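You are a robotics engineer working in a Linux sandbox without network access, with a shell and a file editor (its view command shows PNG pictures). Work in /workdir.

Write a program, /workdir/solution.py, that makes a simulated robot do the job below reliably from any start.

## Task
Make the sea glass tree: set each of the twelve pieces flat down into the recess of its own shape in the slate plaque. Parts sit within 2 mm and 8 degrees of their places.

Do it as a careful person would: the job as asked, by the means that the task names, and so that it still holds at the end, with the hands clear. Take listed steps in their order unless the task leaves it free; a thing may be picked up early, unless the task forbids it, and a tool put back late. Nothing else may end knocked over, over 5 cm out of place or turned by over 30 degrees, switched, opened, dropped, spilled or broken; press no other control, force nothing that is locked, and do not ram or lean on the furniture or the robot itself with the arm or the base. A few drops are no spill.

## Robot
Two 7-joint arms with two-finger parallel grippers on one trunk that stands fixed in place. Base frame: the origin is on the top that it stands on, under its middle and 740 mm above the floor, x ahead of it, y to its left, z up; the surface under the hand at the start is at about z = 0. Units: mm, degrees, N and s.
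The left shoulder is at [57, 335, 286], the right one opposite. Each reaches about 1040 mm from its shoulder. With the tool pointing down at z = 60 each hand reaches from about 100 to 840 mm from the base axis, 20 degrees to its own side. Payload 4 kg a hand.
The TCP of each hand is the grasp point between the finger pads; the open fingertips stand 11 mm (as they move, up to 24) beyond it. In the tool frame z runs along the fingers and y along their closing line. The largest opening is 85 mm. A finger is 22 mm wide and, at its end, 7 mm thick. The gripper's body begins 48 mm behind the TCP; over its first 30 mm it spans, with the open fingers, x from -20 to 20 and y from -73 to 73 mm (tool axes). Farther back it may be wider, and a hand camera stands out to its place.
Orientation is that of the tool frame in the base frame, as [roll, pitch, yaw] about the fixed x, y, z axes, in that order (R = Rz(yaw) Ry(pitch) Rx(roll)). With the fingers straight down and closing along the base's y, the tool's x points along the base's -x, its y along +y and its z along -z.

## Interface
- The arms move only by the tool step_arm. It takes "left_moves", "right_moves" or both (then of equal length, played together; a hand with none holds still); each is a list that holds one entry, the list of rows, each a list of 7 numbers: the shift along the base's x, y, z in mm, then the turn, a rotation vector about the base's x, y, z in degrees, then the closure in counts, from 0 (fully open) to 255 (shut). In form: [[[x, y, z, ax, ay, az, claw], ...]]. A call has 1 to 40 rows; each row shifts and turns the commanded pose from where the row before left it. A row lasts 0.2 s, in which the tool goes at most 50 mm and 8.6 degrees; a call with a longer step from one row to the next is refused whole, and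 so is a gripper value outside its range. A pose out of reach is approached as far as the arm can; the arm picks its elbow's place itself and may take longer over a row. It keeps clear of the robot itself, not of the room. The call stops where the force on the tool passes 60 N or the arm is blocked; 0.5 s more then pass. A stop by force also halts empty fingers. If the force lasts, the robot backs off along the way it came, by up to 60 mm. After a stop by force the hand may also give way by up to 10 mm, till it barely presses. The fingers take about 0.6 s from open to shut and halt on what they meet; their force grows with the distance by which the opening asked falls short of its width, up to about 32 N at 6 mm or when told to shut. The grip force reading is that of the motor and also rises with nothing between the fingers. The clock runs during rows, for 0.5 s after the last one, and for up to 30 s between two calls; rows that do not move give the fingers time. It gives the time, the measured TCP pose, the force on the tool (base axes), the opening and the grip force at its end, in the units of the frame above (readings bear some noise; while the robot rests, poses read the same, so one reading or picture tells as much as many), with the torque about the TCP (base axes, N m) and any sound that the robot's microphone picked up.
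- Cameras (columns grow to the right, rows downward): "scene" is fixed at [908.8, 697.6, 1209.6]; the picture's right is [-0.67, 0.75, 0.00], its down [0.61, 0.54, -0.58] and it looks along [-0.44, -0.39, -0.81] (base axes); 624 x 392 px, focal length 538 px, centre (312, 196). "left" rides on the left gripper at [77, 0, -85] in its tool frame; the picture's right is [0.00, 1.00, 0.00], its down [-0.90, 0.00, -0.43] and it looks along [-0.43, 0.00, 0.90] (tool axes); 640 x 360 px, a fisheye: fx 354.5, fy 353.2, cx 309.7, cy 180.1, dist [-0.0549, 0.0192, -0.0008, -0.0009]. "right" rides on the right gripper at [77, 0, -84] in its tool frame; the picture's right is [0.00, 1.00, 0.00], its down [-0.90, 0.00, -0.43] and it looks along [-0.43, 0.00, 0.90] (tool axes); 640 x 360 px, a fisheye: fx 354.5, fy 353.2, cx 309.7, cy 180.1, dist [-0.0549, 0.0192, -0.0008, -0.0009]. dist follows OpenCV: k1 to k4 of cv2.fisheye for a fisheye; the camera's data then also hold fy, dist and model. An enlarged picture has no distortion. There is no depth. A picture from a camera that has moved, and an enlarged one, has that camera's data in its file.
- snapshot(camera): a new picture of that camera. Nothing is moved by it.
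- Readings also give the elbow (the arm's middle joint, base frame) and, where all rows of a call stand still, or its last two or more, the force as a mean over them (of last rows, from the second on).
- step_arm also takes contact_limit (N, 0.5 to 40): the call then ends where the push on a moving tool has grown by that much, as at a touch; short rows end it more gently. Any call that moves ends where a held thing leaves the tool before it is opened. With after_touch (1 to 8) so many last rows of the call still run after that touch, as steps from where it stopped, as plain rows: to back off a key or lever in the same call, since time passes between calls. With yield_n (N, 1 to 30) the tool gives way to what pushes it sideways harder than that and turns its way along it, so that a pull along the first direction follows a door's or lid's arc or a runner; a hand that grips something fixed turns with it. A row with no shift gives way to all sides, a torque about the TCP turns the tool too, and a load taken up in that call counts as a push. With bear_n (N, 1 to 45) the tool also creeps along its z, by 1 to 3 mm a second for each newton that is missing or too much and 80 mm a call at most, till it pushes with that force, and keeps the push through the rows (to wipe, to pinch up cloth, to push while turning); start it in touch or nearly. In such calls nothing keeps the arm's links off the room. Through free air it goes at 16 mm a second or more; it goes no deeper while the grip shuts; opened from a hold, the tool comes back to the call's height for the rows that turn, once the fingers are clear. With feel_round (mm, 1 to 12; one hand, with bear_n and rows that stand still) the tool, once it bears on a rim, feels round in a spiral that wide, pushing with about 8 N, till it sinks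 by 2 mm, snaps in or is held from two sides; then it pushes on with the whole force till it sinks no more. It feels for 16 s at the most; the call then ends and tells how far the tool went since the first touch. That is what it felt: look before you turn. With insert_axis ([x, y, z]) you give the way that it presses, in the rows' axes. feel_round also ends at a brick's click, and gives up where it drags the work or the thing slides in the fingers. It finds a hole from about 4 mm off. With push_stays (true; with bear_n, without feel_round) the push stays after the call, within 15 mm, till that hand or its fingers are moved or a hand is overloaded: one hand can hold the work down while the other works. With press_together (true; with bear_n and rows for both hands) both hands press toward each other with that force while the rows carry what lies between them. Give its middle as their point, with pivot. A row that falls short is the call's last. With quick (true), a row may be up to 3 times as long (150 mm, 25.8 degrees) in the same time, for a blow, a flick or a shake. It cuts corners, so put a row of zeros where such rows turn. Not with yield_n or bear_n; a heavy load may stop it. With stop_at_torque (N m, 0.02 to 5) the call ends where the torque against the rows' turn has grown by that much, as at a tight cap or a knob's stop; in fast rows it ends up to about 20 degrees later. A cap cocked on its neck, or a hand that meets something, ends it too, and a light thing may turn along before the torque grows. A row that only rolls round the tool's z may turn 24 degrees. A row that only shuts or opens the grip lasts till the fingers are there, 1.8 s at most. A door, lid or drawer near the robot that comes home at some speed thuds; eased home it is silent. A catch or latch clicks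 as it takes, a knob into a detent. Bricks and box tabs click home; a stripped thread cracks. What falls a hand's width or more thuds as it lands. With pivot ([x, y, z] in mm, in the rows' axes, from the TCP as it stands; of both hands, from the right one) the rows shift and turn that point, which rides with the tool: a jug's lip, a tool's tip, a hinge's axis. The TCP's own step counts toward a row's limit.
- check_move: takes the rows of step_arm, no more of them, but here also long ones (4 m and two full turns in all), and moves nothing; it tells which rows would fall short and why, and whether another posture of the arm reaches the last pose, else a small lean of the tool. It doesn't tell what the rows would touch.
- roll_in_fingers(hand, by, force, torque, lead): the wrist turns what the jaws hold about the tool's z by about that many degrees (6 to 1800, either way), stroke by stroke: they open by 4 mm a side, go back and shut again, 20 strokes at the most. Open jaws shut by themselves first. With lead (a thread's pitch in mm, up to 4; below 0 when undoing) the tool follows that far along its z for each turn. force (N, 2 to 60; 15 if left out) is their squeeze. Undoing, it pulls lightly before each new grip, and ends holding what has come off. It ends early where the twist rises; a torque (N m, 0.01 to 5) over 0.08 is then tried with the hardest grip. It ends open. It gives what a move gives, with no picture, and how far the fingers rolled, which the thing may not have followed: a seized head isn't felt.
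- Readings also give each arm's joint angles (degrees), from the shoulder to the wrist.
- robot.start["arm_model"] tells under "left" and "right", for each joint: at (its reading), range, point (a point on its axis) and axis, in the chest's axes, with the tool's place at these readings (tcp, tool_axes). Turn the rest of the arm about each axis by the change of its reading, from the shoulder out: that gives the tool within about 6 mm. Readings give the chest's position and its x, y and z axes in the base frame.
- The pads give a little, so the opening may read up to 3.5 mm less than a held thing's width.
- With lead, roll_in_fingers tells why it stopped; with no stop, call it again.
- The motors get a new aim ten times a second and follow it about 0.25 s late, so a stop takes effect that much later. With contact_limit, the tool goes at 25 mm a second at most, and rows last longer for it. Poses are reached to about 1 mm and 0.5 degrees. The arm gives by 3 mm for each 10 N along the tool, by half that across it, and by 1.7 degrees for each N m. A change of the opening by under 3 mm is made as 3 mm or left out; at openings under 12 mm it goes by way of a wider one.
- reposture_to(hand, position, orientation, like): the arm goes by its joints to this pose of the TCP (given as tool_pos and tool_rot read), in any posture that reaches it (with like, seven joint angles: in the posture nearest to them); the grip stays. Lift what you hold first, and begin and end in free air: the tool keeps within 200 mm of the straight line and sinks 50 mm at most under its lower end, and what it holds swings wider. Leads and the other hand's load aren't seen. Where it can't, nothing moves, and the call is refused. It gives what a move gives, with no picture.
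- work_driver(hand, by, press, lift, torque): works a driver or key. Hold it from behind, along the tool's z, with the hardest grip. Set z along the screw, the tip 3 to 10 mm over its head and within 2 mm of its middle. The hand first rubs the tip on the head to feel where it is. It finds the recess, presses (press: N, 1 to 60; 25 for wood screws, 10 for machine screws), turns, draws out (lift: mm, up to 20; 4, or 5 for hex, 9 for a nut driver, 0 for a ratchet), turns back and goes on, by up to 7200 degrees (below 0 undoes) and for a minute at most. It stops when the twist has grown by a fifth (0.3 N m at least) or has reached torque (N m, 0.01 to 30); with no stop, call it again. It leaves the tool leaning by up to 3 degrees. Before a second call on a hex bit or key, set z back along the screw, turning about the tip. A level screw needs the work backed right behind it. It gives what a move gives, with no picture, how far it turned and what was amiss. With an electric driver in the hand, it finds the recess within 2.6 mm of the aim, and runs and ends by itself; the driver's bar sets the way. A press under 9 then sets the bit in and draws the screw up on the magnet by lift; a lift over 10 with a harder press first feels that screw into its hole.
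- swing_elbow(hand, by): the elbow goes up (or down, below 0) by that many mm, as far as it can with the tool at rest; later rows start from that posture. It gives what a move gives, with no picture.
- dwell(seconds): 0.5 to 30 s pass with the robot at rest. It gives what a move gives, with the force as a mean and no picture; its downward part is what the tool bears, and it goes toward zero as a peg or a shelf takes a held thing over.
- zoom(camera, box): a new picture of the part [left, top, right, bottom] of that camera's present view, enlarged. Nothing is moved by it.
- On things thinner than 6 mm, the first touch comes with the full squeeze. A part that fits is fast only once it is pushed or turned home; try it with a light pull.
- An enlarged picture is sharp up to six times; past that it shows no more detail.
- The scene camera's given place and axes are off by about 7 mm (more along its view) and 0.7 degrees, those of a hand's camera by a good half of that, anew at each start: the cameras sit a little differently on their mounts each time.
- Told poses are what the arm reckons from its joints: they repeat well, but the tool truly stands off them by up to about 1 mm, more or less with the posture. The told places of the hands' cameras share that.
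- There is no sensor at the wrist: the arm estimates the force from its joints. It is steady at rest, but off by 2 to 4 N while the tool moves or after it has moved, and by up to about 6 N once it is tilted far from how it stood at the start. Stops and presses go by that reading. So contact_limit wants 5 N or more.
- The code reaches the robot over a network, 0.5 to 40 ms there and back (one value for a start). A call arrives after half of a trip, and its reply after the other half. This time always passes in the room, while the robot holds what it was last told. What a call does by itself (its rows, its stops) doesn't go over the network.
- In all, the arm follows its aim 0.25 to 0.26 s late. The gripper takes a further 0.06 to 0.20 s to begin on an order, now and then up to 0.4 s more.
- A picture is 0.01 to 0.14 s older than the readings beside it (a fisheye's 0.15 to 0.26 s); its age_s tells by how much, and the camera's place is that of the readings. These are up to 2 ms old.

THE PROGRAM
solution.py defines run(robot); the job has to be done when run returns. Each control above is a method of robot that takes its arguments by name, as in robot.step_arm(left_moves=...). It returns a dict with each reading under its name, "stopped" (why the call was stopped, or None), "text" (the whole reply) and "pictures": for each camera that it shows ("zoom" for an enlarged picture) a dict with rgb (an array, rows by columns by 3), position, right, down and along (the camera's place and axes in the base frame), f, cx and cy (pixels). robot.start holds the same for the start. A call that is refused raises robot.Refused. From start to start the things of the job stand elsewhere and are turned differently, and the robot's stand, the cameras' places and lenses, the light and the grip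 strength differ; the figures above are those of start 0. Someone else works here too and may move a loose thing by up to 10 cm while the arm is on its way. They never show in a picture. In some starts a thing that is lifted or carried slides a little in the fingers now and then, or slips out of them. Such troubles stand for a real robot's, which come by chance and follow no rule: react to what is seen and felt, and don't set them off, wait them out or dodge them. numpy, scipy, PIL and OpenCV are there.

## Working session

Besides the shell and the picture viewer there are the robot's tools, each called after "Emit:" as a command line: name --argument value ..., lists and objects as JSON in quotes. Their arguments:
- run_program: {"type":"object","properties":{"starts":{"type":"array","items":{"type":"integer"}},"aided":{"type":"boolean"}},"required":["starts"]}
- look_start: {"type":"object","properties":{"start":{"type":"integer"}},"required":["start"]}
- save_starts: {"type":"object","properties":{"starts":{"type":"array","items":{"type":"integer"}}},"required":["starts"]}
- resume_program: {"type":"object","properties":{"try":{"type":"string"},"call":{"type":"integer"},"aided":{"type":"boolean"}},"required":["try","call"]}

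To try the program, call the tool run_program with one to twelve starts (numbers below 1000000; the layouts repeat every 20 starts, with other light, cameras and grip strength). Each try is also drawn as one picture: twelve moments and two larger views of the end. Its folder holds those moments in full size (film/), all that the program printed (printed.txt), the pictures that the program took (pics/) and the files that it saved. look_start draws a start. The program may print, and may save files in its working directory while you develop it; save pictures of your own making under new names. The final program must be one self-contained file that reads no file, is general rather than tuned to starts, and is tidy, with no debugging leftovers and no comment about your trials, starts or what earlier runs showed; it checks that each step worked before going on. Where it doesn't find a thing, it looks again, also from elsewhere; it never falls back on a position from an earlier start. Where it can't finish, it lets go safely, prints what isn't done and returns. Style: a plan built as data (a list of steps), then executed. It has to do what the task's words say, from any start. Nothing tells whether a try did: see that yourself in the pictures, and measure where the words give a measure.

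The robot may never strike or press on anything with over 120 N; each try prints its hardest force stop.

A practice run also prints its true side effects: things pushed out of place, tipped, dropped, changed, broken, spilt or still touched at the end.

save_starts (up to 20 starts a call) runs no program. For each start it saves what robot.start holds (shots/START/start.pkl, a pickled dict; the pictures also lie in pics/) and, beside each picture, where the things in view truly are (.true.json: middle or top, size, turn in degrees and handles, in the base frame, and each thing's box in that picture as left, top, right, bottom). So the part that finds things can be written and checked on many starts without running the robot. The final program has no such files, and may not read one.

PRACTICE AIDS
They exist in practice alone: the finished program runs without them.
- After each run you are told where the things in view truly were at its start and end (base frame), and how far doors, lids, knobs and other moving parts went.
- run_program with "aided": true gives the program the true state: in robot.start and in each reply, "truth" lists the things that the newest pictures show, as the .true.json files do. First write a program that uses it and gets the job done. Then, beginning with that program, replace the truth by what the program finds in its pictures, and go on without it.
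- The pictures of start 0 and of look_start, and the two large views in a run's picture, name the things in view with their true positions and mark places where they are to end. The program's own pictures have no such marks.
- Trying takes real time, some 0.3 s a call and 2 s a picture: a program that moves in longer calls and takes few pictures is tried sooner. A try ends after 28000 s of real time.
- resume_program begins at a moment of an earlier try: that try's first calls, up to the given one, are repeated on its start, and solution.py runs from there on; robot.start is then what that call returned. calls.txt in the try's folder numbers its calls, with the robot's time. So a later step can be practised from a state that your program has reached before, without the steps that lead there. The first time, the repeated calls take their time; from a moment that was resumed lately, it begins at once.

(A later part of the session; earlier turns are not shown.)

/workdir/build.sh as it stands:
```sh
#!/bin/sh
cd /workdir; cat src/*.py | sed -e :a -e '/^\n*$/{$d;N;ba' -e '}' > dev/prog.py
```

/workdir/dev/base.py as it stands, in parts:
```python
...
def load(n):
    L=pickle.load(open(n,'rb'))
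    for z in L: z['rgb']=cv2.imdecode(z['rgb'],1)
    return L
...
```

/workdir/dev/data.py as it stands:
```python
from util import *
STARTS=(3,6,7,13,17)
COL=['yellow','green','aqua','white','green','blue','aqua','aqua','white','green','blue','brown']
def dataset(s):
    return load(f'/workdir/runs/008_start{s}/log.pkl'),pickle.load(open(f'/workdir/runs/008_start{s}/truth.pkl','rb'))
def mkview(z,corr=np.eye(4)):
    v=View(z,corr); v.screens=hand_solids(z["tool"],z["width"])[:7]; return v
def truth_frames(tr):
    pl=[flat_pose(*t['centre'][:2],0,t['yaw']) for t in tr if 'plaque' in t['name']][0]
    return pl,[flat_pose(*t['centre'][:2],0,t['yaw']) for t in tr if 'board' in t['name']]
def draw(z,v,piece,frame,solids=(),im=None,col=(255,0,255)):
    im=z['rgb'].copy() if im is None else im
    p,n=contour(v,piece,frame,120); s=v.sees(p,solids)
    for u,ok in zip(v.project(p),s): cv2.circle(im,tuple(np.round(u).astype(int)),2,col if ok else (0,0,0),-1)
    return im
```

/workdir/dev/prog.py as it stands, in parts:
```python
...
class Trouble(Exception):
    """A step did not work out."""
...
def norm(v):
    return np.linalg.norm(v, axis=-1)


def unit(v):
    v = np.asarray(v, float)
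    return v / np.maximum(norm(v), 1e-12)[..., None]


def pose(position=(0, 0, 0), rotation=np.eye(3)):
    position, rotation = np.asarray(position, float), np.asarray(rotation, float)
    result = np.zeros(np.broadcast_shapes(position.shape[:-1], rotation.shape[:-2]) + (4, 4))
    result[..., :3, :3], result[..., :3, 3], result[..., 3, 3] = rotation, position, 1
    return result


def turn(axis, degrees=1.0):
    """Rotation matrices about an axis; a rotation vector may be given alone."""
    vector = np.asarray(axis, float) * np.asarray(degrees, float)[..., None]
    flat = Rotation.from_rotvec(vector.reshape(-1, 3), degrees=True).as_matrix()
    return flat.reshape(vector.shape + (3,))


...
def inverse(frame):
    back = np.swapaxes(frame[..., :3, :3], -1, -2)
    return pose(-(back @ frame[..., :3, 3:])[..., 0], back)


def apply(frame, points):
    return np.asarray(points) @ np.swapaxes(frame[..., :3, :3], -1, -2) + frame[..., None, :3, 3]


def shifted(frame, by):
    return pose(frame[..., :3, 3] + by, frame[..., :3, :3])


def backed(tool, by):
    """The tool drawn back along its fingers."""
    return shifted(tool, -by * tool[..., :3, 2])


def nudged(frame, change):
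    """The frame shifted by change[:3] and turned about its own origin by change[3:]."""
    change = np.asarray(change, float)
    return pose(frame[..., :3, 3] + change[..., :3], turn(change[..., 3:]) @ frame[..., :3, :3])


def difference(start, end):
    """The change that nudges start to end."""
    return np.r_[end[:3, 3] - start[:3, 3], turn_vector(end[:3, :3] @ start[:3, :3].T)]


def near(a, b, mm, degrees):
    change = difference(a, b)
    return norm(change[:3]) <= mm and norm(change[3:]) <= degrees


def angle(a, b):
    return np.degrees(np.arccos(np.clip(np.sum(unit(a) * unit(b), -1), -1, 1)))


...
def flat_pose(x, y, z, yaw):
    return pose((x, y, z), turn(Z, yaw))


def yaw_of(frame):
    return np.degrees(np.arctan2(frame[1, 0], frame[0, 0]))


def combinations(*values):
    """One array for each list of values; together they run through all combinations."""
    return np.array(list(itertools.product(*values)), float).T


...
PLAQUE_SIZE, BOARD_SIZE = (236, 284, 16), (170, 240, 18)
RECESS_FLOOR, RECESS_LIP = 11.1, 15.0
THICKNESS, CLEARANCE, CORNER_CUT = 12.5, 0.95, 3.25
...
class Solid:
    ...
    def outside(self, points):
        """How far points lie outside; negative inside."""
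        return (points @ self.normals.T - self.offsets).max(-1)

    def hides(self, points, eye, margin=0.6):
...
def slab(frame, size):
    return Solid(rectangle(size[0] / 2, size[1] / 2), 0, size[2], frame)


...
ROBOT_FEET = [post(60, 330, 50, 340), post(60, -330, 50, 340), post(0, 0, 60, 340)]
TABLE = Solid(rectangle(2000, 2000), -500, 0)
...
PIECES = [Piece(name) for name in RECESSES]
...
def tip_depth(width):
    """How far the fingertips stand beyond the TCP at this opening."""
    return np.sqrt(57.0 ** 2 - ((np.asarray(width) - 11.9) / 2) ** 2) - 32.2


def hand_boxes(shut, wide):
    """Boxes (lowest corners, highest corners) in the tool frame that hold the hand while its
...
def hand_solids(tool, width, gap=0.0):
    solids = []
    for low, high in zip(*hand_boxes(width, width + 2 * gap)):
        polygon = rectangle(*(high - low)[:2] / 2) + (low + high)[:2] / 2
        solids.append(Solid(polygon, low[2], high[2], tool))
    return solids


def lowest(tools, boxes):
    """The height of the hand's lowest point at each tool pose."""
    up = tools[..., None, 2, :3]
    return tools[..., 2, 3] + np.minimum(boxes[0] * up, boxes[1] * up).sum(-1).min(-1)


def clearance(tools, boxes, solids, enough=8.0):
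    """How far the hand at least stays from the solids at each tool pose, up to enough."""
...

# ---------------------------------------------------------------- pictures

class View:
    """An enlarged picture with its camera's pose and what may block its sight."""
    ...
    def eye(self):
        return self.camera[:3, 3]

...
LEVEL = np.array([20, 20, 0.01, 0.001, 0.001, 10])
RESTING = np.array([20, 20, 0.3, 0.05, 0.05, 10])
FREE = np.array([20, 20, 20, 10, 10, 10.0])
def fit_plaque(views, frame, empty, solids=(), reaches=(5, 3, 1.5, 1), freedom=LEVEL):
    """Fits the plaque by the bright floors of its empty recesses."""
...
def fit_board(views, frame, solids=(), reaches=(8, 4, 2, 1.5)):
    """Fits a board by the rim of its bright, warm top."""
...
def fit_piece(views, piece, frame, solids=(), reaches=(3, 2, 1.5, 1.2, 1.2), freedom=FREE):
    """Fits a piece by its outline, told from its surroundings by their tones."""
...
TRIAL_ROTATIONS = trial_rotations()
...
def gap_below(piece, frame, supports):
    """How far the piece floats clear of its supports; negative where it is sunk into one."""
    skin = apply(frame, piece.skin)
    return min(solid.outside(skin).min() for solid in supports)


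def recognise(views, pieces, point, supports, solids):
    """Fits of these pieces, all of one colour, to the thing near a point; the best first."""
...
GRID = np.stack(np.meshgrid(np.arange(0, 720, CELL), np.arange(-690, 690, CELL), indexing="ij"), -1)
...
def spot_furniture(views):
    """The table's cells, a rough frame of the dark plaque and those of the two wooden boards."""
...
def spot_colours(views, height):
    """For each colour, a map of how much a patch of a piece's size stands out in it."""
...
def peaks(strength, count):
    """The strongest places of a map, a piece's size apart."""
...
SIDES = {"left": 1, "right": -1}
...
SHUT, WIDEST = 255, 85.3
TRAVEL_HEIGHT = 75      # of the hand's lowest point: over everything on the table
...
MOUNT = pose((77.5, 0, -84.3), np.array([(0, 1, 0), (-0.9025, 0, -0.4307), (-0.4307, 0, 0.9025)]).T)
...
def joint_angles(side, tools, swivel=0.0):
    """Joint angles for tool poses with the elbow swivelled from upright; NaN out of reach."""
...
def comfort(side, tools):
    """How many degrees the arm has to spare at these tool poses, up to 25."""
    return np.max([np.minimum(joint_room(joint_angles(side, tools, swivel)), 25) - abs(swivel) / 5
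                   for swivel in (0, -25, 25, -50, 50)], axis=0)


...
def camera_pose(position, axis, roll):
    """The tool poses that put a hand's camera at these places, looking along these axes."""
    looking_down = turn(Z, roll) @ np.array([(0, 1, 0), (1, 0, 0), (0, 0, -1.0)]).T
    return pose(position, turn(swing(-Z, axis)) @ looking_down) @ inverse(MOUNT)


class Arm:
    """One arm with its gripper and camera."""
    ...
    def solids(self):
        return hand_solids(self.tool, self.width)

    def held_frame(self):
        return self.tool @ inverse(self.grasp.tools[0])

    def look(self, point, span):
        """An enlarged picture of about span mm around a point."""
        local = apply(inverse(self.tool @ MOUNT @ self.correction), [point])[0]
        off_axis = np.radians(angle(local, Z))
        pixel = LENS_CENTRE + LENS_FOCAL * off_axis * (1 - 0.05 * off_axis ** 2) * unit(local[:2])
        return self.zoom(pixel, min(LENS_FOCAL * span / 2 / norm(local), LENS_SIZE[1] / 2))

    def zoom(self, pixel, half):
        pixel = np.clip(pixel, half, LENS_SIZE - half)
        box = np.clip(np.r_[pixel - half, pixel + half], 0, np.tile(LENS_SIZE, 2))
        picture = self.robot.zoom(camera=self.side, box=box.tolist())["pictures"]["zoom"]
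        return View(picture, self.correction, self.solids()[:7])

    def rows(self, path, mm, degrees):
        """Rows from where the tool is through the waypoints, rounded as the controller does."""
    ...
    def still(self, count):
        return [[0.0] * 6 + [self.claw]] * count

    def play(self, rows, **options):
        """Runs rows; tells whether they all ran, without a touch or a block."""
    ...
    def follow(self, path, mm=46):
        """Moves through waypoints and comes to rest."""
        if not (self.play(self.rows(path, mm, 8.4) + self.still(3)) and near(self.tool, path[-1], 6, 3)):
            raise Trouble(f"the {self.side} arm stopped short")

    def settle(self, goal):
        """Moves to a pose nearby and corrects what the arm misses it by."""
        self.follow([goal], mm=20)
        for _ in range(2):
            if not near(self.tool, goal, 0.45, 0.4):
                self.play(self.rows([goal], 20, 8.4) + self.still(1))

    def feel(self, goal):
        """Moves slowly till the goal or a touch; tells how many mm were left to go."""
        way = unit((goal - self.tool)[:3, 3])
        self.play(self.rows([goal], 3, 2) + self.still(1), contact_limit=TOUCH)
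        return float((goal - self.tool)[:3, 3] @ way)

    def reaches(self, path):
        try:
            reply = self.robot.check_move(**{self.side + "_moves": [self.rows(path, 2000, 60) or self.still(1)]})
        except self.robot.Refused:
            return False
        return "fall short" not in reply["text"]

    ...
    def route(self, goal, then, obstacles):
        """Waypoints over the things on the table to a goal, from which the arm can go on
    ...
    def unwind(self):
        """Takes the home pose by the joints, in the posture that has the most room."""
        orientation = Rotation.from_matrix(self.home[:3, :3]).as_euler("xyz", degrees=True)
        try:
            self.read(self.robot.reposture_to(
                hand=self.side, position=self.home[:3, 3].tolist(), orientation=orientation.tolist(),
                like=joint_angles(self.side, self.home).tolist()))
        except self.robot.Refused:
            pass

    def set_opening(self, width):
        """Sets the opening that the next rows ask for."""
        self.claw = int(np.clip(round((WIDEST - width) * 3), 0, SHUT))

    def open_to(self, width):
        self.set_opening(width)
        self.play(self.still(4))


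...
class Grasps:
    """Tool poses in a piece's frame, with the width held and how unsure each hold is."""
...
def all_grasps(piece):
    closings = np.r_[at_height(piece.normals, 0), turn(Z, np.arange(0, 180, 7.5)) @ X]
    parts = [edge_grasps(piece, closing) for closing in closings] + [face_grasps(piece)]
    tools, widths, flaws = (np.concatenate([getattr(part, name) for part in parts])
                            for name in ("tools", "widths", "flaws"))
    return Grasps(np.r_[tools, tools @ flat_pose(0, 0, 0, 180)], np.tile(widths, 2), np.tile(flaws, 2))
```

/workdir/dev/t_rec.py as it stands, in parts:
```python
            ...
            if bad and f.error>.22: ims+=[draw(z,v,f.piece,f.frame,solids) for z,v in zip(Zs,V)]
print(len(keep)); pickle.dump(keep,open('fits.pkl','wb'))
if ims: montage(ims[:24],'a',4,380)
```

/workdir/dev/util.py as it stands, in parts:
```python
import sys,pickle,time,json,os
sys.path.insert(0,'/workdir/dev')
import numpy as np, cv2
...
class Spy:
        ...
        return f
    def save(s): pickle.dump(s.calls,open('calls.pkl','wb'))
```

```bash
cd /workdir && cat > src/60_scene.py <<'E'
# ---------------------------------------------------------------- choosing what to do

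APPROACH_GAP, RELEASE_GAP = 3.0, 2.5    # mm between each pad and the piece
HOVER = 45                              # mm from which a hand looks before it goes in
LAY_COST, HANDOVER_COST, UPSIDE_DOWN_COST = 3.0, 4.0, 9.0
FLIPPED = flat_pose(0, 0, 0, 0) @ pose(rotation=turn(X, 180))


def tightness(room):
    return np.where(room < 0.6, np.inf, 0.5 * np.maximum(3 - room, 0))


def strain(ease):
    return np.where(ease < 2, np.inf, ((25 - ease) / 18) ** 2)


def drop_heights(frame, grasps, level):
    """How far above a resting frame the piece must be let go, for the hand to clear a level."""
    return np.maximum(level + 0.5 - lowest(frame @ grasps.tools, grasps.boxes(RELEASE_GAP)), 0)


def lay_costs(grasps):
    """What it takes to finish by way of laying the piece flat, and whether face up."""
    up, down = (drop_heights(frame, grasps, -THICKNESS / 2) for frame in (np.eye(4), FLIPPED))
    costs = LAY_COST + np.where(up < 3, 0.5 * up, np.where(down < 3, UPSIDE_DOWN_COST + 0.5 * down, np.inf))
    return costs + np.maximum(0.75 - np.abs(grasps.tools[:, 2, 2]), 0) * 4, up < 3


class Scene:
    """Where things are, and what moves that leaves open."""

    def __init__(self):
        self.table = self.plaque = None
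        self.boards = []
        self.loose = {}
        self.seated = set()

    def supports(self):
        return [TABLE, slab(self.plaque, PLAQUE_SIZE)] + [slab(board, BOARD_SIZE) for board in self.boards]

    def pieces(self, skip=None):
        frames = {**self.loose, **{piece: self.plaque @ piece.seat for piece in self.seated}}
        return [piece.solid(frame) for piece, frame in frames.items() if piece is not skip]

    def obstacles(self, skip=None):
        return self.supports() + ROBOT_FEET + self.pieces(skip)

    def pick_costs(self, arm, piece, grasps):
        tools = self.loose[piece] @ grasps.tools
        costs = grasps.flaws + (angle(tools[:, :3, 2], -Z) / 50) ** 2
        costs[lowest(tools, grasps.boxes(APPROACH_GAP)) < 1] = np.inf
        left = np.flatnonzero(costs < 6)
        costs[costs >= 6] = np.inf
        costs[left] += tightness(clearance(tools[left], grasps[left].boxes(APPROACH_GAP), self.obstacles(piece), 3))
        left = np.flatnonzero(np.isfinite(costs))
        if len(left):
            ends = [tools[left], backed(tools[left], HOVER), shifted(tools[left], Z * HOVER)]
            costs[left] += strain(np.min([comfort(arm.side, end) for end in ends], 0))
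        return costs

    def seat_costs(self, arm, piece, grasps):
        frame = self.plaque @ piece.seat
        drops = drop_heights(frame, grasps, PLAQUE_SIZE[2])
        costs = np.where(drops < 2.6, 1.5 * grasps.flaws + 0.4 * drops, np.inf)
        left = np.flatnonzero(np.isfinite(costs))
        if len(left):
            tools = shifted(frame @ grasps.tools[left], drops[left, None] * Z)
            others = self.supports()[2:] + ROBOT_FEET + self.pieces(piece)
            costs[left] += 0.5 * tightness(clearance(tools, grasps[left].boxes(RELEASE_GAP), others, 3) + 0.5)
            costs[left] += strain(np.minimum(comfort(arm.side, tools), comfort(arm.side, shifted(tools, Z * HOVER))))
        return costs

    def takings(self, arm, piece):
        """The grasps with which an arm could take a piece over and go on, with their costs."""
        grasps = all_grasps(piece)
        grasps = grasps[(grasps.tools[:, 2, 2] < -0.8) & (grasps.flaws < 2.2)]
        costs = grasps.flaws + np.minimum(self.seat_costs(arm, piece, grasps), lay_costs(grasps)[0])
        order = np.argsort(costs)[:700]
        return grasps[order], costs[order]

    @staticmethod
    def handovers(grasp, takings, takings_costs):
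        """The cost of each taking from a hand that holds the piece by this grasp."""
        giver = hand_solids(grasp.tools[0], grasp.widths[0], RELEASE_GAP)
        room = clearance(takings.tools, takings.boxes(APPROACH_GAP), giver, 4)
        return HANDOVER_COST + grasp.flaws[0] + takings_costs + tightness(room - 0.5)

    def best_pick(self, arms, piece, shunned):
        """The arm and grasp with which a loose piece gets home at the least cost, and that cost."""
        grasps = all_grasps(piece)
        best = (np.inf, None, None)
        options = []
        for arm, other in (arms, arms[::-1]):
            costs = self.pick_costs(arm, piece, grasps)
            costs += 0.002 * np.maximum(-arm.sign * (self.loose[piece] - self.plaque)[1, 3], 0)
            for side, tool in shunned:
                alike = np.abs(self.loose[piece] @ grasps.tools - tool)[:, :3, :3].max((1, 2)) < 0.3
                costs += alike * (2.0 if side == arm.side else 1.0)
            left = np.flatnonzero(np.isfinite(costs))
            if len(left):
                totals = costs[left] + np.minimum(self.seat_costs(arm, piece, grasps[left]), lay_costs(grasps[left])[0])
                best = min(best, (totals.min(), arm, grasps[left[totals.argmin()]]), key=lambda b: b[0])
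                options += [(costs[i] + grasps.flaws[i], arm, other, i) for i in left]
        takings = functools.cache(lambda arm: self.takings(arm, piece))
        for cost, arm, other, i in sorted(options, key=lambda option: option[0])[:240]:
            if cost + HANDOVER_COST >= best[0]:
                break
            theirs, costs = takings(other)
            worth = cost + HANDOVER_COST + costs < best[0]
            if worth.any():
                total = cost - grasps.flaws[i] + self.handovers(grasps[i], theirs[worth], costs[worth]).min()
                best = min(best, (total, arm, grasps[i]), key=lambda b: b[0])
        return best

    def free_spots(self, arm, face_up):
        """Frames in which the held piece could be laid flat on a board, the best first."""
        x, y, yaw = combinations(range(-50, 51, 25), range(-80, 81, 20), range(0, 360, 20))
        spots = pose(np.c_[x, y, np.full(len(x), BOARD_SIZE[2] + THICKNESS / 2)], turn(Z, yaw))
        spots = np.concatenate([board @ spots for board in self.boards]) @ (np.eye(4) if face_up else FLIPPED)
        tools = spots @ arm.grasp.tools[0]
        costs = (strain(comfort(arm.side, tools)) + norm(spots[:, :2, 3] - (380, 120 * arm.sign)) / 200
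                 + np.abs(joint_angles(arm.side, tools)[:, 6] - arm.joints[6]) / 200)
        for solid in self.pieces(arm.piece):
            away = norm(spots[:, :3, 3] - solid.middle)
            costs += np.where(away < 54, np.inf, np.maximum(80 - away, 0) / 12)
        costs += tightness(clearance(tools, arm.grasp.boxes(APPROACH_GAP), ROBOT_FEET + self.pieces(arm.piece)))
        return [spots[i] for i in np.argsort(costs)[:60:6] if np.isfinite(costs[i])]


def meeting_frames(giver, taker, taking):
    """Frames of the piece in which the two hands could meet, the best first."""
    places = combinations((400, 480), (-70, 0, 70), (170, 250)).T
    frames = pose(places[:, None], TRIAL_ROTATIONS).reshape(-1, 4, 4)
    gives, takes = frames @ giver.grasp.tools[0], frames @ taking.tools[0]
    apart = (takes - gives)[:, 1, 2] * giver.sign
    boxes = hand_boxes(10, 60)
    left = np.flatnonzero((apart > 0.8) & (np.maximum(gives[:, 2, 2], takes[:, 2, 2]) < 0.3)
                          & (np.minimum(lowest(gives, boxes), lowest(takes, boxes)) > TRAVEL_HEIGHT))
    frames, gives, takes = frames[left], gives[left], takes[left]
    costs = frames[:, 2, 3] / 400 - 0.5 * apart[left]
    for arm, tools in ((giver, gives), (taker, takes)):
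        costs += strain(np.minimum(comfort(arm.side, tools), comfort(arm.side, backed(tools, 2 * HOVER))) - 3)
        costs += np.nan_to_num(np.abs(joint_angles(arm.side, tools)[:, [2, 4, 6]]) / (150, 200, 400), nan=9).sum(1)
    return [frames[i] for i in np.argsort(costs)[:40:5] if np.isfinite(costs[i])]


def viewpoints(arm, point, solids, distance):
    """Tool poses from which the arm's camera sees a point, the directions they look from,
    and what each costs."""
    tilt, heading, roll, aiming = combinations((14, 38), range(0, 360, 30), range(0, 360, 30), (0.45, 1))
    sights = turn(Z, heading) @ turn(Y, tilt) @ Z
    axes = unit(-aiming[:, None] * sights - (1 - aiming[:, None]) * Z)
    tools = camera_pose(point + distance * sights, axes, roll)
    costs = 2 * strain(comfort(arm.side, tools) - 4)
    costs[np.sum(sights * (tools @ MOUNT)[:, :3, 1], 1) < -0.05] = np.inf
    costs[clearance(tools, hand_boxes(10, WIDEST), solids, 25) < 25] = np.inf
    for solid in solids:
        costs += 3 * np.array([solid.hides(point[None], point + distance * sight)[0] for sight in sights])
    usable = np.isfinite(costs)
    return tools[usable], sights[usable], costs[usable]


E
cat > src/70_job.py <<'E'
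# ---------------------------------------------------------------- the job

# Where the left camera is put to search the table, what it looks at, and its roll.
STATIONS = (((170, 150, 440), (290, 150, 0), 0), ((330, -20, 420), (330, 130, 0), 90),
            ((500, 300, 440), (390, 300, 0), 180))
FURTHER_STATIONS = (((400, 560, 420), (330, 440, 0), 180), ((330, 330, 400), (170, 360, 0), 180),
                    ((300, 60, 400), (160, 60, 0), 180), ((450, 200, 400), (560, 200, 0), 0))
SURE, PASSABLE = 0.22, 0.32     # errors of fits, in mm


@dataclass
class Step:
    action: str
    arguments: tuple = ()


class Job:
    def __init__(self, robot):
        self.arms = [Arm(robot, side) for side in SIDES]
        self.scene = Scene()
        self.sightings = []                                 # (colour, point) not yet looked at closely
        self.last_seen = {}                                 # where each piece was last known to be
        self.shunned = {piece: [] for piece in PIECES}      # grasps that have failed

    def execute(self, steps):
        for step in steps:
            getattr(self, step.action)(*step.arguments)

    # ------------------------------------------------------------ moving

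    def other(self, arm):
        return self.arms[arm is self.arms[0]]

    def travel(self, arm, goal, then=(), alone=True):
        """Takes a hand to a goal; unless they are to meet, the other hand gives way first."""
        if alone:
            self.park(self.other(arm))
        obstacles = ROBOT_FEET + self.other(arm).solids()
        path = arm.route(goal, then, obstacles)
        if path is None and alone and arm.route(goal, (), obstacles) is None and lowest(
                arm.tool, hand_boxes(10, WIDEST)) > TRAVEL_HEIGHT + 50:
            arm.unwind()
            path = arm.route(goal, then, obstacles)
        if path is None:
            raise Trouble(f"the {arm.side} arm finds no way to {goal[:3, 3].round()}")
        arm.follow(path)

    def park(self, arm):
        if not near(arm.tool, arm.parking, 20, 15):
            try:
                self.travel(arm, arm.parking, alone=False)
            except Trouble:
                arm.play(arm.rows([shifted(arm.tool, Z * max(220 - arm.tool[2, 3], 0))], 30, 8) + arm.still(1))
                arm.unwind()
                self.travel(arm, arm.parking, alone=False)

    def first_reached(self, arm, goals, **options):
        """Travels to the first of some (goal, then) that can be reached; tells which."""
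        for i, (goal, then) in enumerate(goals):
            try:
                self.travel(arm, goal, then, **options)
                return i
            except Trouble:
                continue
        raise Trouble(f"the {arm.side} arm reaches none of its poses")

    # ------------------------------------------------------------ looking

    def tour(self, stations):
        """Wide views from these stations and their mirror images, with the arm that took each."""
        views = []
        for arm in sorted(self.arms, key=lambda arm: near(arm.tool, arm.parking, 20, 15)):
            if arm.piece is None:
                arm.set_opening(WIDEST)
            for position, target, roll in stations:
                position, target = (np.multiply(point, (1, arm.sign, 1)) for point in (position, target))
                try:
                    self.travel(arm, camera_pose(position, target - position, roll * arm.sign))
                except Trouble:
                    continue
                for column in (190, 430):
                    views.append((arm, arm.zoom(np.array([column, 180]), 180)))
                    views[-1][1].screens += ROBOT_FEET + self.other(arm).solids()
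        if len(views) < 4:
            raise Trouble("the arms reach too few places to look from")
        return views

    def survey(self):
        """Finds the plaque and the boards, and notes where things of the pieces' colours show."""
        scene = self.scene
        tour = self.tour(STATIONS)
        views = [view for _, view in tour]
        scene.table, plaque, boards = spot_furniture(views)
        if scene.plaque is None:
            plaque = self.calibrate(plaque)
            for arm, view in tour:
                view.camera = view.told @ arm.correction
        scene.plaque, scene.boards = plaque, [fit_board(views, board).frame for board in boards]
        self.note_colours(views)

    def calibrate(self, plaque):
        """Finds how each camera sits on its hand, from all-round views of the plaque."""
        sights = []
        for arm in self.arms[::-1]:
            for view, _ in zip(self.views_around(arm, plaque[:3, 3] + Z * PLAQUE_SIZE[2], 260, 300, True), range(7)):
                rough = fit_plaque([view], plaque, PIECES, reaches=(10, 8, 5, 3))
                fit = fit_plaque([view], rough.frame, PIECES, reaches=(3, 2, 1.5, 1), freedom=FREE)
                if fit.error < PASSABLE and fit.seen > 0.5:
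                    sights.append((arm, view.told, inverse(view.told) @ fit.frame))
                if sum(sight[0] is arm for sight in sights) == 4:
                    break
        if any(sum(sight[0] is arm for sight in sights) < 2 for arm in self.arms):
            raise Trouble("the plaque is not where it seemed to be")

        def unpack(values):
            corrections = {arm: nudged(np.eye(4), values[6 * i:6 * i + 6]) for i, arm in enumerate(self.arms)}
            return corrections, nudged(plaque, (*values[12:14], 0, 0, 0, values[14]))

        def misfits(values):
            corrections, frame = unpack(values)
            errors = [difference(frame, told @ corrections[arm] @ seen) for arm, told, seen in sights]
            return np.r_[np.ravel(np.divide(errors, (0.4, 0.4, 0.4, 0.15, 0.15, 0.08))),
                         values[:12] / np.tile((4, 4, 4, 0.5, 0.5, 0.5), 2)]

        corrections, plaque = unpack(least_squares(misfits, np.zeros(15), loss="soft_l1", f_scale=2).x)
        for arm in self.arms:
            arm.correction = corrections[arm]
        return plaque

    def note_colours(self, views):
        scene = self.scene
        ground = np.dstack([GRID, np.full(GRID.shape[:2], 20)])
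        weight = scene.table * np.where(scene.supports()[1].outside(ground - 12 * Z) < 0, 0.12, 1)
        for solid in scene.pieces():
            weight[norm(GRID - solid.middle[:2]) < 24] = 0
        self.sightings = []
        for colour, strength in spot_colours(views, 20).items():
            count = sum(piece.colour == colour for piece in self.missing())
            self.sightings += [(colour, np.r_[place, 20.0]) for _, place in peaks(strength * weight, count + 3)]

    def missing(self):
        known = {*self.scene.loose, *self.scene.seated, *(arm.piece for arm in self.arms)}
        return [piece for piece in PIECES if piece not in known]

    def views_around(self, arm, point, span, distance, turning=False):
        """Yields views of a point, each from as new a direction as can be had."""
        tools, sights, costs = viewpoints(arm, point, ROBOT_FEET + [TABLE], distance)
        last_joints = np.nan_to_num(joint_angles(arm.side, tools)[:, 6])
        while np.isfinite(costs).any():
            effort = np.maximum(norm(tools[:, :3, 3] - arm.tool[:3, 3]) / 230, np.abs(last_joints - arm.joints[6]) / 42)
            effort = np.maximum(effort, angle(tools[:, :3, 2], arm.tool[:3, 2]) / 42)
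            best = np.argmin(costs + effort * (0.3 if turning else 0.7))
            costs[best] = np.inf
            try:
                self.travel(arm, tools[best])
            except Trouble:
                costs += 3 * (np.abs(tools - tools[best])[:, :3, :3].max((1, 2)) < 0.6)
                continue
            costs += np.maximum(60 - angle(sights, sights[best]), 0) / 6
            if turning:
                costs += np.maximum(100 - np.abs(last_joints - last_joints[best]), 0) / 12
            yield arm.look(point, span)

    def inspect(self, colour, point):
        """Looks closely at a point for a missing piece of this colour; tells whether one is there."""
        scene = self.scene
        pieces = [piece for piece in self.missing() if piece.colour == colour]
        counts = {arm: len(viewpoints(arm, point, ROBOT_FEET + [TABLE], 235)[0]) for arm in self.arms}
        arm = max(self.arms, key=lambda arm: min(counts[arm], 90) + 0.1 * arm.sign * (point - scene.plaque[:3, 3])[1]
                  + 8 * near(self.other(arm).tool, self.other(arm).parking, 20, 15))
        if arm.piece is None:
            arm.set_opening(WIDEST)
        views, fits = [], []
        for view in self.views_around(arm, point, 95, 235):
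            views.append(view)
            if len(views) < 3:
                continue
            fits = recognise(views, pieces, point, scene.supports(), scene.supports()[1:] + scene.pieces())
            rivals = [fit.doubt for fit in fits[1:]
                      if fit.piece is not fits[0].piece or not near(fit.frame, fits[0].frame, 3, 12)]
            if not fits or len(views) == 6 or fits[0].doubt < min(SURE, min(rivals, default=1) / 1.25):
                break
            if len(views) > 3 and fits[0].error > 0.45:
                break
        if not fits or fits[0].error > PASSABLE or gap_below(fits[0].piece, fits[0].frame, scene.supports()) < -6.5:
            return False
        scene.loose[fits[0].piece] = fits[0].frame
        return True

    def identify(self, colours=None):
        """Looks closely at the sightings, the strongest of each colour first."""
        while True:
            wanted = [piece.colour for piece in self.missing() if colours is None or piece.colour in colours]
            batch = [sighting for colour in set(wanted) for sighting in
                     [s for s in self.sightings if s[0] == colour][:wanted.count(colour)]]
            if not batch:
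                return
            self.sightings = [s for s in self.sightings if not any(s is taken for taken in batch)]
            sign = -1 if near(self.arms[1].tool, self.arms[1].parking, 20, 15) else 1
            for colour, point in sorted(batch, key=lambda sighting: sign * sighting[1][1]):
                self.inspect(colour, point)

    def find(self, piece):
        """Looks for a piece: where it last was, then all over the table, then from elsewhere."""
        if piece in self.last_seen:
            self.inspect(piece.colour, self.last_seen.pop(piece))
        if piece in self.missing():
            self.survey()
            self.identify()
        if piece in self.missing():
            self.note_colours([view for _, view in self.tour(STATIONS + FURTHER_STATIONS)])
            self.identify()
        if piece in self.missing():
            raise Trouble("it is nowhere to be seen")

    def lose(self, piece, point):
        self.scene.loose.pop(piece, None)
        self.scene.seated.discard(piece)
        self.last_seen[piece] = np.r_[point[:2], 20.0]

    def check_grip(self, arm):
        """Makes sure that the piece is still between the fingers."""
        if arm.width < 6:
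            piece, arm.piece = arm.piece, None
            self.lose(piece, arm.tool[:3, 3])
            raise Trouble("it is not in the fingers")

    def measure_grip(self, arm, view=None):
        """Finds how the piece sits in the fingers."""
        self.check_grip(arm)
        piece, expected = arm.piece, arm.held_frame()
        view = view or arm.look(expected[:3, 3], 70)
        freedom = np.kron(np.eye(2), arm.tool[:3, :3]) * (3, 0.3, 0.35, 0.3, 1.5, 6)
        fit = fit_piece([view], piece, expected, freedom=freedom)
        if fit.error > SURE:
            normal, aside = expected[:3, 2], arm.tool[:3, 0]
            loosely = np.kron(np.eye(2), arm.tool[:3, :3]) * (4, 0.5, 2, 2, 10, 10)
            others = [fit_piece([view], piece, nudged(expected, np.r_[shift * aside, spin * normal]), freedom=loosely)
                      for shift, spin in combinations((-4, 0, 4), (-24, -12, 0, 12, 24)).T]
            fit = min([fit] + others, key=lambda other: other.error * (1 if other is fit else 1.3))
        if fit.error > PASSABLE:
            raise Trouble("it is not seen clearly in the fingers")
        arm.grasp = Grasps((inverse(fit.frame) @ arm.tool)[None], np.array([arm.width + 1.0]), arm.grasp.flaws)

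    def is_seated(self, view, piece, plaque):
        seat = plaque @ piece.seat
        fit = fit_piece([view], piece, seat, self.scene.supports()[1:2] + self.scene.pieces(piece), freedom=LEVEL)
        return fit.error < PASSABLE and near(fit.frame, seat, 1.9, 6)

    # ------------------------------------------------------------ handling

    def close_on(self, arm, piece, grasp):
        arm.open_to(0)
        if not -9 < arm.width - grasp.widths[0] < 3:
            arm.open_to(max(arm.width, grasp.widths[0]) + 2 * APPROACH_GAP)
            raise Trouble(f"the fingers did not close on it as planned")
        arm.piece, arm.grasp = piece, grasp

    def let_go(self, arm):
        """Opens the fingers a little and draws the hand back."""
        arm.piece = None
        arm.open_to(arm.width + 1.5 + 2 * RELEASE_GAP)
        arm.follow([backed(arm.tool, 12), backed(arm.tool, HOVER)])

    def pick(self, arm, piece, grasp):
        scene = self.scene
        frame, obstacles = scene.loose[piece], scene.obstacles(piece)
        tool = frame @ grasp.tools[0]
        self.shunned[piece].append((arm.side, tool))
        gap = next((gap for gap in (6, 5, 4) if clearance(tool[None], grasp.boxes(gap), obstacles)[0] > 2.5), APPROACH_GAP)
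        arm.set_opening(grasp.widths[0] + 2 * gap)
        self.travel(arm, backed(tool, HOVER), [tool, shifted(tool, Z * HOVER)])
        freedom = RESTING if abs(frame[2, 2]) > 0.9995 else np.array([2, 2, 0.3, 0.5, 0.5, 3])
        fit = fit_piece([arm.look(frame[:3, 3], 75)], piece, frame, obstacles[1:], freedom=freedom)
        self.lose(piece, frame[:3, 3])
        if fit.error > PASSABLE or not near(fit.frame, frame, 4, 8):
            raise Trouble("it no longer lies as it did")
        tool = fit.frame @ grasp.tools[0]
        reach = tip_depth(grasp.widths[0]) - apply(inverse(grasp.tools[0]), piece.skin)[:, 2].min()
        arm.settle(backed(tool, min(reach + 4, 20)))
        try:
            if arm.feel(tool) > 2.5:
                raise Trouble("a finger met something on the way down")
            self.close_on(arm, piece, grasp)
        except Trouble:
            arm.follow([backed(arm.tool, HOVER)])
            raise
        arm.follow([shifted(arm.tool, Z * 8), shifted(arm.tool, Z * HOVER)], mm=20)
        self.measure_grip(arm)

    def seat(self, arm):
        """Sets the held piece into its recess, looking at both before each try."""
        scene, piece = self.scene, arm.piece
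        goal = scene.plaque @ piece.seat @ arm.grasp.tools[0]
        self.travel(arm, shifted(goal, Z * HOVER), [goal])
        for aside in ((0, 0), (0, 0), (1.3, 0), (-1.3, 0), (0, 1.3), (0, -1.3)):
            view = arm.look((scene.plaque @ piece.seat + arm.held_frame())[:3, 3] / 2, 115)
            self.measure_grip(arm, view)
            if not np.isfinite(scene.seat_costs(arm, piece, arm.grasp)[0]):
                raise Trouble("it has shifted in the fingers")
            empty = [other for other in PIECES if other not in scene.seated]
            plaque = fit_plaque([view], scene.plaque, empty, scene.pieces() + [piece.solid(arm.held_frame())],
                                reaches=(3, 2, 1.5, 1), freedom=np.array([3, 3, 0.5, 0.05, 0.05, 0.5]))
            seat = plaque.frame @ piece.seat
            if plaque.error > PASSABLE or not near(seat, scene.plaque @ piece.seat, 4, 2):
                self.survey()
                raise Trouble("the plaque has moved")
            drop = drop_heights(seat, arm.grasp, PLAQUE_SIZE[2])[0]
            goal = shifted(seat @ arm.grasp.tools[0], (*aside, max(drop, 0.3)))
            rim = PLAQUE_SIZE[2] - RECESS_FLOOR - max(drop, 0.3)
            arm.settle(shifted(goal, Z * (rim + 2.5)))
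            if arm.feel(goal) < rim - 2.4:
                break
            arm.follow([shifted(goal, Z * HOVER)])
        else:
            raise Trouble("it does not go into its recess")
        self.check_grip(arm)
        self.let_go(arm)
        scene.seated.add(piece)
        if not self.is_seated(arm.look(seat[:3, 3], 70), piece, plaque.frame):
            self.lose(piece, seat[:3, 3])
            raise Trouble("it does not sit in its recess")

    def lay_down(self, arm):
        """Lays the held piece flat on a free part of a board."""
        piece, face_up = arm.piece, bool(lay_costs(arm.grasp)[1][0] or arm.grasp.tools[0, 2, 2] < 0)
        spots = self.scene.free_spots(arm, face_up)
        goals = [shifted(spot @ arm.grasp.tools[0], Z * (0.4 + drop_heights(spot, arm.grasp, BOARD_SIZE[2])[0]))
                 for spot in spots]
        best = self.first_reached(arm, [(shifted(goal, Z * 14), [goal]) for goal in goals])
        self.check_grip(arm)
        arm.feel(goals[best])
        self.lose(piece, spots[best][:3, 3])
        self.let_go(arm)
        fit = fit_piece([arm.look(spots[best][:3, 3], 75)], piece, spots[best], self.scene.pieces(), freedom=RESTING)
        if fit.error < SURE:
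            self.scene.loose[piece] = fit.frame

    def hand_over(self, giver, taking):
        """Passes the held piece to the other hand, which takes it from its upper side."""
        taker, piece = self.other(giver), giver.piece
        frames = meeting_frames(giver, taker, taking)
        taker.set_opening(taking.widths[0] + 2 * APPROACH_GAP)
        for frame in frames:
            give, take = frame @ giver.grasp.tools[0], frame @ taking.tools[0]
            try:
                self.travel(giver, give, [backed(give, 2 * HOVER)])
                self.travel(taker, backed(take, 2 * HOVER), [take], alone=False)
                break
            except Trouble:
                continue
        else:
            raise Trouble("the hands find no way to meet")
        try:
            self.measure_grip(giver)
            frame = giver.held_frame()
            taker.follow([backed(frame @ taking.tools[0], HOVER)])
            fit = fit_piece([taker.look(frame[:3, 3], 75)], piece, frame, giver.solids()[:7],
                            freedom=np.array([1, 1, 1, 0.5, 0.5, 0.5]))
            if fit.error > PASSABLE or not near(fit.frame, frame, 5, 6):
                raise Trouble("the other hand does not see it clearly")
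            take = fit.frame @ taking.tools[0]
            taker.settle(backed(take, 16))
            if taker.feel(take) > 2:
                raise Trouble("the other hand met something on its way")
            self.close_on(taker, piece, taking)
        except Trouble:
            taker.follow([backed(taker.tool, 2 * HOVER)])
            raise
        self.let_go(giver)
        giver.follow([backed(giver.tool, HOVER)])
        self.measure_grip(taker)

    # ------------------------------------------------------------ deciding

    def next_step(self, piece, failures):
        """The step that brings a piece nearer to its recess from where it is now."""
        scene = self.scene
        arm = next((arm for arm in self.arms if arm.piece is piece), None)
        if arm is None and piece not in scene.loose:
            return Step("find", (piece,))
        if arm is None:
            _, arm, grasp = scene.best_pick(self.arms, piece, self.shunned[piece])
            if arm is None:
                raise Trouble("the fingers cannot get at it")
            return Step("pick", (arm, piece, grasp))
        options = [(scene.seat_costs(arm, piece, arm.grasp)[0], Step("seat", (arm,))),
                   (min(lay_costs(arm.grasp)[0][0], 99), Step("lay_down", (arm,)))]
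        if options[0][0] > HANDOVER_COST:
            takings, costs = scene.takings(self.other(arm), piece)
            costs = scene.handovers(arm.grasp, takings, costs)
            options.append((costs.min(), Step("hand_over", (arm, takings[costs.argmin()]))))
        return min(options, key=lambda option: option[0] + 5 * failures.count(option[1].action))[1]

    def place(self, piece):
        """Brings one piece into its recess, by as many steps as that takes."""
        failures = []
        for _ in range(24):
            if piece in self.scene.seated or len(failures) > 6 or failures.count("find"):
                break
            try:
                step = self.next_step(piece, failures)
            except Trouble as trouble:
                print(f"{piece.name}: {trouble}")
                break
            try:
                self.execute([step])
            except Trouble as trouble:
                print(f"{piece.name}: {trouble}")
                failures.append(step.action)
        self.empty_hands()

    def empty_hands(self):
        for arm in self.arms:
            if arm.piece is not None:
                self.lay_down(arm)

    def place_all(self):
        """Places the pieces that are not yet in: those lying face up first, side by side."""
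        scene = self.scene

        def order(piece):
            frame = scene.loose.get(piece, FLIPPED)
            return frame[2, 2] < 0.99, frame[1, 3]

        self.execute([Step("place", (piece,)) for piece in sorted(set(PIECES) - scene.seated, key=order)])

    def withdraw(self):
        for arm in self.arms:
            self.park(arm)


PLAN = [Step("survey"), Step("identify"), Step("place_all"), Step("place_all"), Step("withdraw")]


def run(robot):
    job = Job(robot)
    job.execute(PLAN)
    undone = [piece.name for piece in PIECES if piece not in job.scene.seated]
    print("Not in its recess: " + ", ".join(undone) if undone else "All twelve pieces sit in their recesses.")
E
./build.sh
cat > dev/trace.py <<'E'
"""Dev harness: traces steps, fits and calls into files of the run folder."""
import sys,time,pickle,traceback
sys.path.insert(0,'/workdir/dev')
import numpy as np, prog
from prog import *
from util import tp
np.set_printoptions(precision=1,suppress=True,linewidth=200)
def install(robot,plan=None):
    out=open('trace.txt','w',buffering=1); S=dict(n=0,t=0,pic=0,truth=robot.start.get('truth'),depth=0); fits=[]; calls=[]; t0=time.time()
    def log(*a): print(f"[{S['n']} t{S['t']:.0f}]",' '*S['depth'],*a,file=out)
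    class Spy:
        start=robot.start; Refused=robot.Refused
        def __getattr__(s,n):
            def f(**k):
                S['n']+=1
                try: r=getattr(robot,n)(**k)
                except robot.Refused as e:
                    log('REFUSED',n,str(e)[:150]); raise
                S['t']=r.get('t',S['t']); S['last']=r
                if r.get('truth'): S['truth']=r['truth']
                if n=='zoom': S['pic']=S['n']
                if r.get('stopped'): log('STOP',r['stopped'][:90] if isinstance(r['stopped'],str) else r['stopped'])
                if n=='check_move' and 'fall short' in r['text']: log('check:',r['text'][:170].replace('\n',' '))
                if n=='reposture_to': log('reposture')
                if r.get('sound') or r.get('sounds'): log('SOUND',r.get('sound') or r.get('sounds'))
                calls.append((n,k,{a:b for a,b in r.items() if a not in('pictures','truth')})); return r
            return f
    V=prog.View.__init__
    def vinit(s,*a,**k): V(s,*a,**k); s.n=S['pic']
    prog.View.__init__=vinit
    def vs(views): return [(v.n,v.camera,v.focal,v.centre,v.screens) for v in views]
    def who(p): return f"#{PIECES.index(p)}"
    def fr(f): return f"{f[:3,3]} yaw{yaw_of(f):.0f} tilt{angle(f[:3,2],Z):.0f}"
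    R=prog.recognise; FP=prog.fit_piece; FQ=prog.fit_plaque
    def rec(views,pieces,point,supports,solids):
        S['in']=1; F=R(views,pieces,point,supports,solids); S['in']=0
        fits.append(dict(kind='rec',views=vs(views),pieces=[PIECES.index(p) for p in pieces],point=point,supports=supports,solids=solids,res=[(PIECES.index(f.piece),f.frame,f.error) for f in F]))
        oth=[round(float(g.doubt),2) for g in F[1:] if g.piece is not F[0].piece or not near(g.frame,F[0].frame,3,12)]
        log(f'rec{len(fits)-1}',pieces[0].colour,len(views),*( [who(F[0].piece),fr(F[0].frame),f'err{F[0].error:.2f} d{F[0].doubt:.2f}',oth[:2]] if F else ['none',point])); return F
    def fp(views,piece,frame,solids=(),**k):
        f=FP(views,piece,frame,solids,**k)
        if not S.get('in'):
            fits.append(dict(kind='fit',views=vs(views),piece=PIECES.index(piece),frame=frame,solids=solids,k=k,res=f.frame,err=f.error,by=sys._getframe(1).f_code.co_name))
            if S.get('lastpic')!=views[0].n or f.error<.2: log(f'fit{len(fits)-1}',fits[-1]['by'],who(piece),f'err{f.error:.2f} seen{f.seen:.1f}',difference(frame,f.frame))
            S['lastpic']=views[0].n
        return f
    def fq(views,frame,empty,solids=(),**k):
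        f=FQ(views,frame,empty,solids,**k)
        fits.append(dict(kind='plq',views=vs(views),empty=[PIECES.index(p) for p in empty],frame=frame,solids=solids,k=k,res=f.frame,err=f.error))
        if 'freedom' in k: log(f'plq{len(fits)-1} err{f.error:.2f} seen{f.seen:.2f}',difference(frame,f.frame))
        return f
    prog.recognise,prog.fit_piece,prog.fit_plaque=rec,fp,fq
    def wrap(cls,name,after=None,before=True):
        g=getattr(cls,name)
        def f(s,*a,**k):
            def d(x):
                if isinstance(x,Arm): return x.side
                if isinstance(x,Piece): return who(x)
                if isinstance(x,Grasps): return f"grasp(w{x.widths[0]:.0f} flaw{x.flaws[0]:.1f} appr{x.tools[0,:3,2]} at{x.tools[0,:3,3]})"
                return '' if isinstance(x,View) else str(x)[:40]
            if before: log(name.upper(),*map(d,a))
            S['depth']+=1
            try: r=g(s,*a,**k)
            except Trouble as e: log('TROUBLE',name,e); raise
            finally: S['depth']-=1
            if after: after(s,r,*a)
            return r
        setattr(cls,name,f)
    for n in ('pick','seat','lay_down','hand_over','find','nudge','review'):
        if hasattr(Job,n): wrap(Job,n)
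    wrap(Job,'survey',lambda s,r:log('plaque',fr(s.scene.plaque),[fr(b) for b in s.scene.boards],[difference(np.eye(4),a.correction) for a in s.arms]))
    wrap(Job,'identify',lambda s,r,*a:pickle.dump((s.scene.plaque,s.scene.boards,{PIECES.index(p):f for p,f in s.scene.loose.items()}),open(f"scene{S['n']}.pkl",'wb')),False)
    wrap(Job,'close_on',lambda s,r,a,p,g:log(f'closed {a.width:.1f} vs {g.widths[0]:.1f}'),False)
    wrap(Scene,'best_pick',lambda s,r,*a:log(f'plan cost {r[0]:.1f}'),False)
    wrap(Arm,'feel',lambda s,r,g,*a:log(f'feel left {r:.1f}',difference(g,s.tool),'F',np.array(S['last'][s.side+'_contact_force'])),False)
    wrap(Arm,'settle',lambda s,r,g:near(s.tool,g,.6,.5) or log('settle',difference(g,s.tool)),False)
    def finish():
        pickle.dump(fits,open('fits.pkl','wb')); pickle.dump(calls,open('calls.pkl','wb'))
        print(f"calls {S['n']} sim {S['t']:.0f}s real {time.time()-t0:.0f}s")
    return Spy(),finish,log
def run(robot):
    spy,finish,log=install(robot)
    try: prog.run(spy)
    except Exception: log(traceback.format_exc()); print('CRASH',traceback.format_exc()[-300:])
    finish()
E
cat > solution.py <<'E'
import sys; sys.path.insert(0,'/workdir/dev')
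import importlib.util as u
sp=u.spec_from_file_location('devtrace','/workdir/dev/trace.py'); m=u.module_from_spec(sp); sp.loader.exec_module(m)
run=m.run
E
mv dev/trace.py dev/tracer.py; cat > solution.py <<'E'
import sys; sys.path.insert(0,'/workdir/dev')
from tracer import run
E
cp solution.py dev/devsol.py
cd dev; cat > t_plan.py <<'E'
from data import *
fits=pickle.load(open('fits.pkl','rb')); cal=pickle.load(open('cal.pkl','rb'))
class RB: start=pickle.load(open('/workdir/shots/0/start.pkl','rb'))
arms=[Arm(RB,s) for s in SIDES]
for s in STARTS[:3]:
    tr=pickle.load(open(f'/workdir/runs/008_start{s}/truth.pkl','rb')); sc=Scene(); sc.plaque,sc.boards=truth_frames(tr)
    sc.loose={PIECES[k]:f for ss,k,f in fits if ss==s}
    for p in sorted(sc.loose,key=lambda p:-sc.loose[p][2,2]):
        t=time.time(); c,a,g=sc.best_pick(arms,p,[]); f=sc.loose[p]
        o=f'{s} #{PIECES.index(p)} tilt {angle(f[:3,2],Z):.0f} cost {c:.1f} {time.time()-t:.1f}s '
        if a:
            o+=f'{a.side} w{g.widths[0]:.0f} flaw {g.flaws[0]:.1f} tooltilt {angle((f@g.tools[0])[:3,2],-Z):.0f} seat {sc.seat_costs(a,p,g)[0]:.1f} lay {lay_costs(g)[0][0]:.1f}'
            if c>4:
                ot=arms[a is arms[0]]; T,C=sc.takings(ot,p); C=sc.handovers(g,T,C); i=C.argmin(); a.grasp=g; t=time.time(); M=meeting_frames(a,ot,T[i])
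                o+=f' hand {C[i]:.1f} flaw {T.flaws[i]:.1f} seat {sc.seat_costs(ot,p,T[i])[0]:.1f} meet {len(M)} {time.time()-t:.1f}s'
                if M: o+=f' {M[0][:3,3]} {(M[0]@g.tools[0])[:3,2]} {(M[0]@T.tools[i])[:3,2]}'
        if c>1.5: print(o)
        del sc.loose[p]; sc.seated.add(p)
E
python3 t_plan.py; df -h /workdir | tail -1
```

```text
3 #9 tilt 0 cost 3.2 0.2s right w34 flaw 1.3 tooltilt 0 seat 1.9 lay 3.0
3 #1 tilt 0 cost 1.7 0.1s right w36 flaw 0.5 tooltilt 0 seat 0.7 lay 3.0
3 #11 tilt 0 cost 3.3 0.3s right w37 flaw 0.7 tooltilt 30 seat 1.7 lay 3.0
3 #5 tilt 90 cost 7.3 0.1s left w38 flaw 1.6 tooltilt 61 seat inf lay 4.1 hand inf flaw 0.1 seat 0.1 meet 0 0.1s
3 #3 tilt 90 cost 10.0 0.2s left w43 flaw 1.5 tooltilt 1 seat inf lay inf hand 7.8 flaw 0.8 seat 1.2 meet 8 0.1s [400. -70. 170.] [ 0.34 -0.2  -0.92] [-0.29  0.9  -0.31]
6 #3 tilt 46 cost 4.9 0.1s left w44 flaw 1.3 tooltilt 4 seat inf lay 3.2 hand inf flaw 0.3 seat 0.4 meet 0 0.0s
6 #0 tilt 50 cost 3.1 0.2s right w31 flaw 0.8 tooltilt 21 seat 2.1 lay 3.2
6 #9 tilt 51 cost 1.6 0.2s right w24 flaw 0.2 tooltilt 51 seat 0.3 lay 3.0
6 #4 tilt 54 cost 6.1 0.1s right w29 flaw 1.5 tooltilt 7 seat inf lay 4.0 hand inf flaw 0.1 seat 0.2 meet 8 0.1s [480.  70. 170.] [ 0.35  0.35 -0.87] [-0.   -0.59 -0.81]
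7 #3 tilt 0 cost 2.2 0.4s right w25 flaw 0.3 tooltilt 15 seat 1.2 lay 3.0
7 #8 tilt 0 cost 3.2 0.5s right w27 flaw 0.7 tooltilt 30 seat 1.7 lay 3.0
7 #4 tilt 178 cost 10.3 0.7s right w46 flaw 2.2 tooltilt 13 seat inf lay 12.0 hand 6.8 flaw 0.1 seat 0.2 meet 8 0.1s [480. -70. 170.] [-0.06  0.97 -0.22] [-0.07 -1.   -0.  ]
7 #9 tilt 180 cost 7.0 0.6s right w39 flaw 1.1 tooltilt 15 seat inf lay 12.0 hand 5.3 flaw 0.1 seat 0.1 meet 8 0.1s [480.  70. 170.] [-0.01  0.99 -0.16] [ 0.22 -0.97 -0.  ]
/dev/vda        252G  1.9G   80G   3% /
```

Emit:
run_program --starts '[6]' --aided true

```text
start 6: the program ran to its end; ended at 1624 s after 1161 calls; force stops 0; side effects: none; picture: runs/009_start6/film.png
truly, at the start (base frame, mm): slate plaque middle [317.0, -18.0, 8.0], turned 87.0 degrees; sea glass piece middle [455.0, -248.0, 17.0], turned -90.0 degrees; sea glass piece middle [477.0, -307.0, 7.0], turned -172.0 degrees; sea glass piece middle [337.0, 188.0, 25.0], turned 147.0 degrees; sea glass piece middle [193.0, -174.0, 9.0], turned 97.0 degrees; sea glass piece middle [211.0, 259.0, 18.0], turned 175.0 degrees; sea glass piece middle [330.0, 286.0, 25.0], turned -98.0 degrees; sea glass piece middle [415.0, 264.0, 25.0], turned 160.0 degrees; sea glass piece middle [434.0, 335.0, 7.0], turned 126.0 degrees; sea glass piece middle [324.0, -332.0, 25.0], turned -115.0 degrees; sea glass piece middle [265.0, -369.0, 18.0], turned 80.0 degrees; sea glass piece middle [255.0, -209.0, 25.0], turned -77.0 degrees; sea glass piece middle [231.0, 332.0, 7.0], turned -2.0 degrees; second glass board middle [338.0, 227.0, 9.0], turned 87.0 degrees; first glass board middle [326.0, -274.0, 9.0], turned 92.0 degrees
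truly, at the end (base frame, mm): slate plaque middle [317.0, -18.0, 8.0], turned 87.0 degrees; sea glass piece middle [203.0, -12.0, 18.0], turned 89.0 degrees; sea glass piece middle [249.0, -16.0, 18.0], turned 88.0 degrees; sea glass piece middle [295.0, -44.0, 18.0], turned 88.0 degrees; sea glass piece middle [295.0, 12.0, 18.0], turned 87.0 degrees; sea glass piece middle [336.0, -75.0, 18.0], turned 87.0 degrees; sea glass piece middle [342.0, -20.0, 18.0], turned 87.0 degrees; sea glass piece middle [343.0, 36.0, 18.0], turned 85.0 degrees; sea glass piece middle [394.0, 174.0, 25.0], turned -128.0 degrees; sea glass piece middle [384.0, -49.0, 18.0], turned 87.0 degrees; sea glass piece middle [388.0, 5.0, 18.0], turned 88.0 degrees; sea glass piece middle [387.0, 63.0, 18.0], turned 87.0 degrees; sea glass piece middle [431.0, -25.0, 18.0], turned 86.0 degrees; second glass board middle [338.0, 227.0, 9.0], turned 87.0 degrees; first glass board middle [326.0, -274.0, 9.0], turned 92.0 degrees
blue sail: the left arm stopped short
blue sail: it is not in the fingers
aqua sail: it does not sit in its recess
aqua sail: it does not sit in its recess
aqua sail: it is not in the fingers
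aqua sail: it does not sit in its recess
aqua sail: the left arm stopped short
CRASH 63, in f
    try: r=g(s,*a,**k)
           ~^^^^^^^^^^
  File "/workdir/dev/prog.py", line 1532, in lay_down
    self.check_grip(arm)
    ~~~~~~~~~~~~~~~^^^^^
  File "/workdir/dev/prog.py", line 1427, in check_grip
    raise Trouble("it is not in the fingers")
prog.Trouble: it is not in the fingers

calls 1161 sim 1624s real 1667s
```

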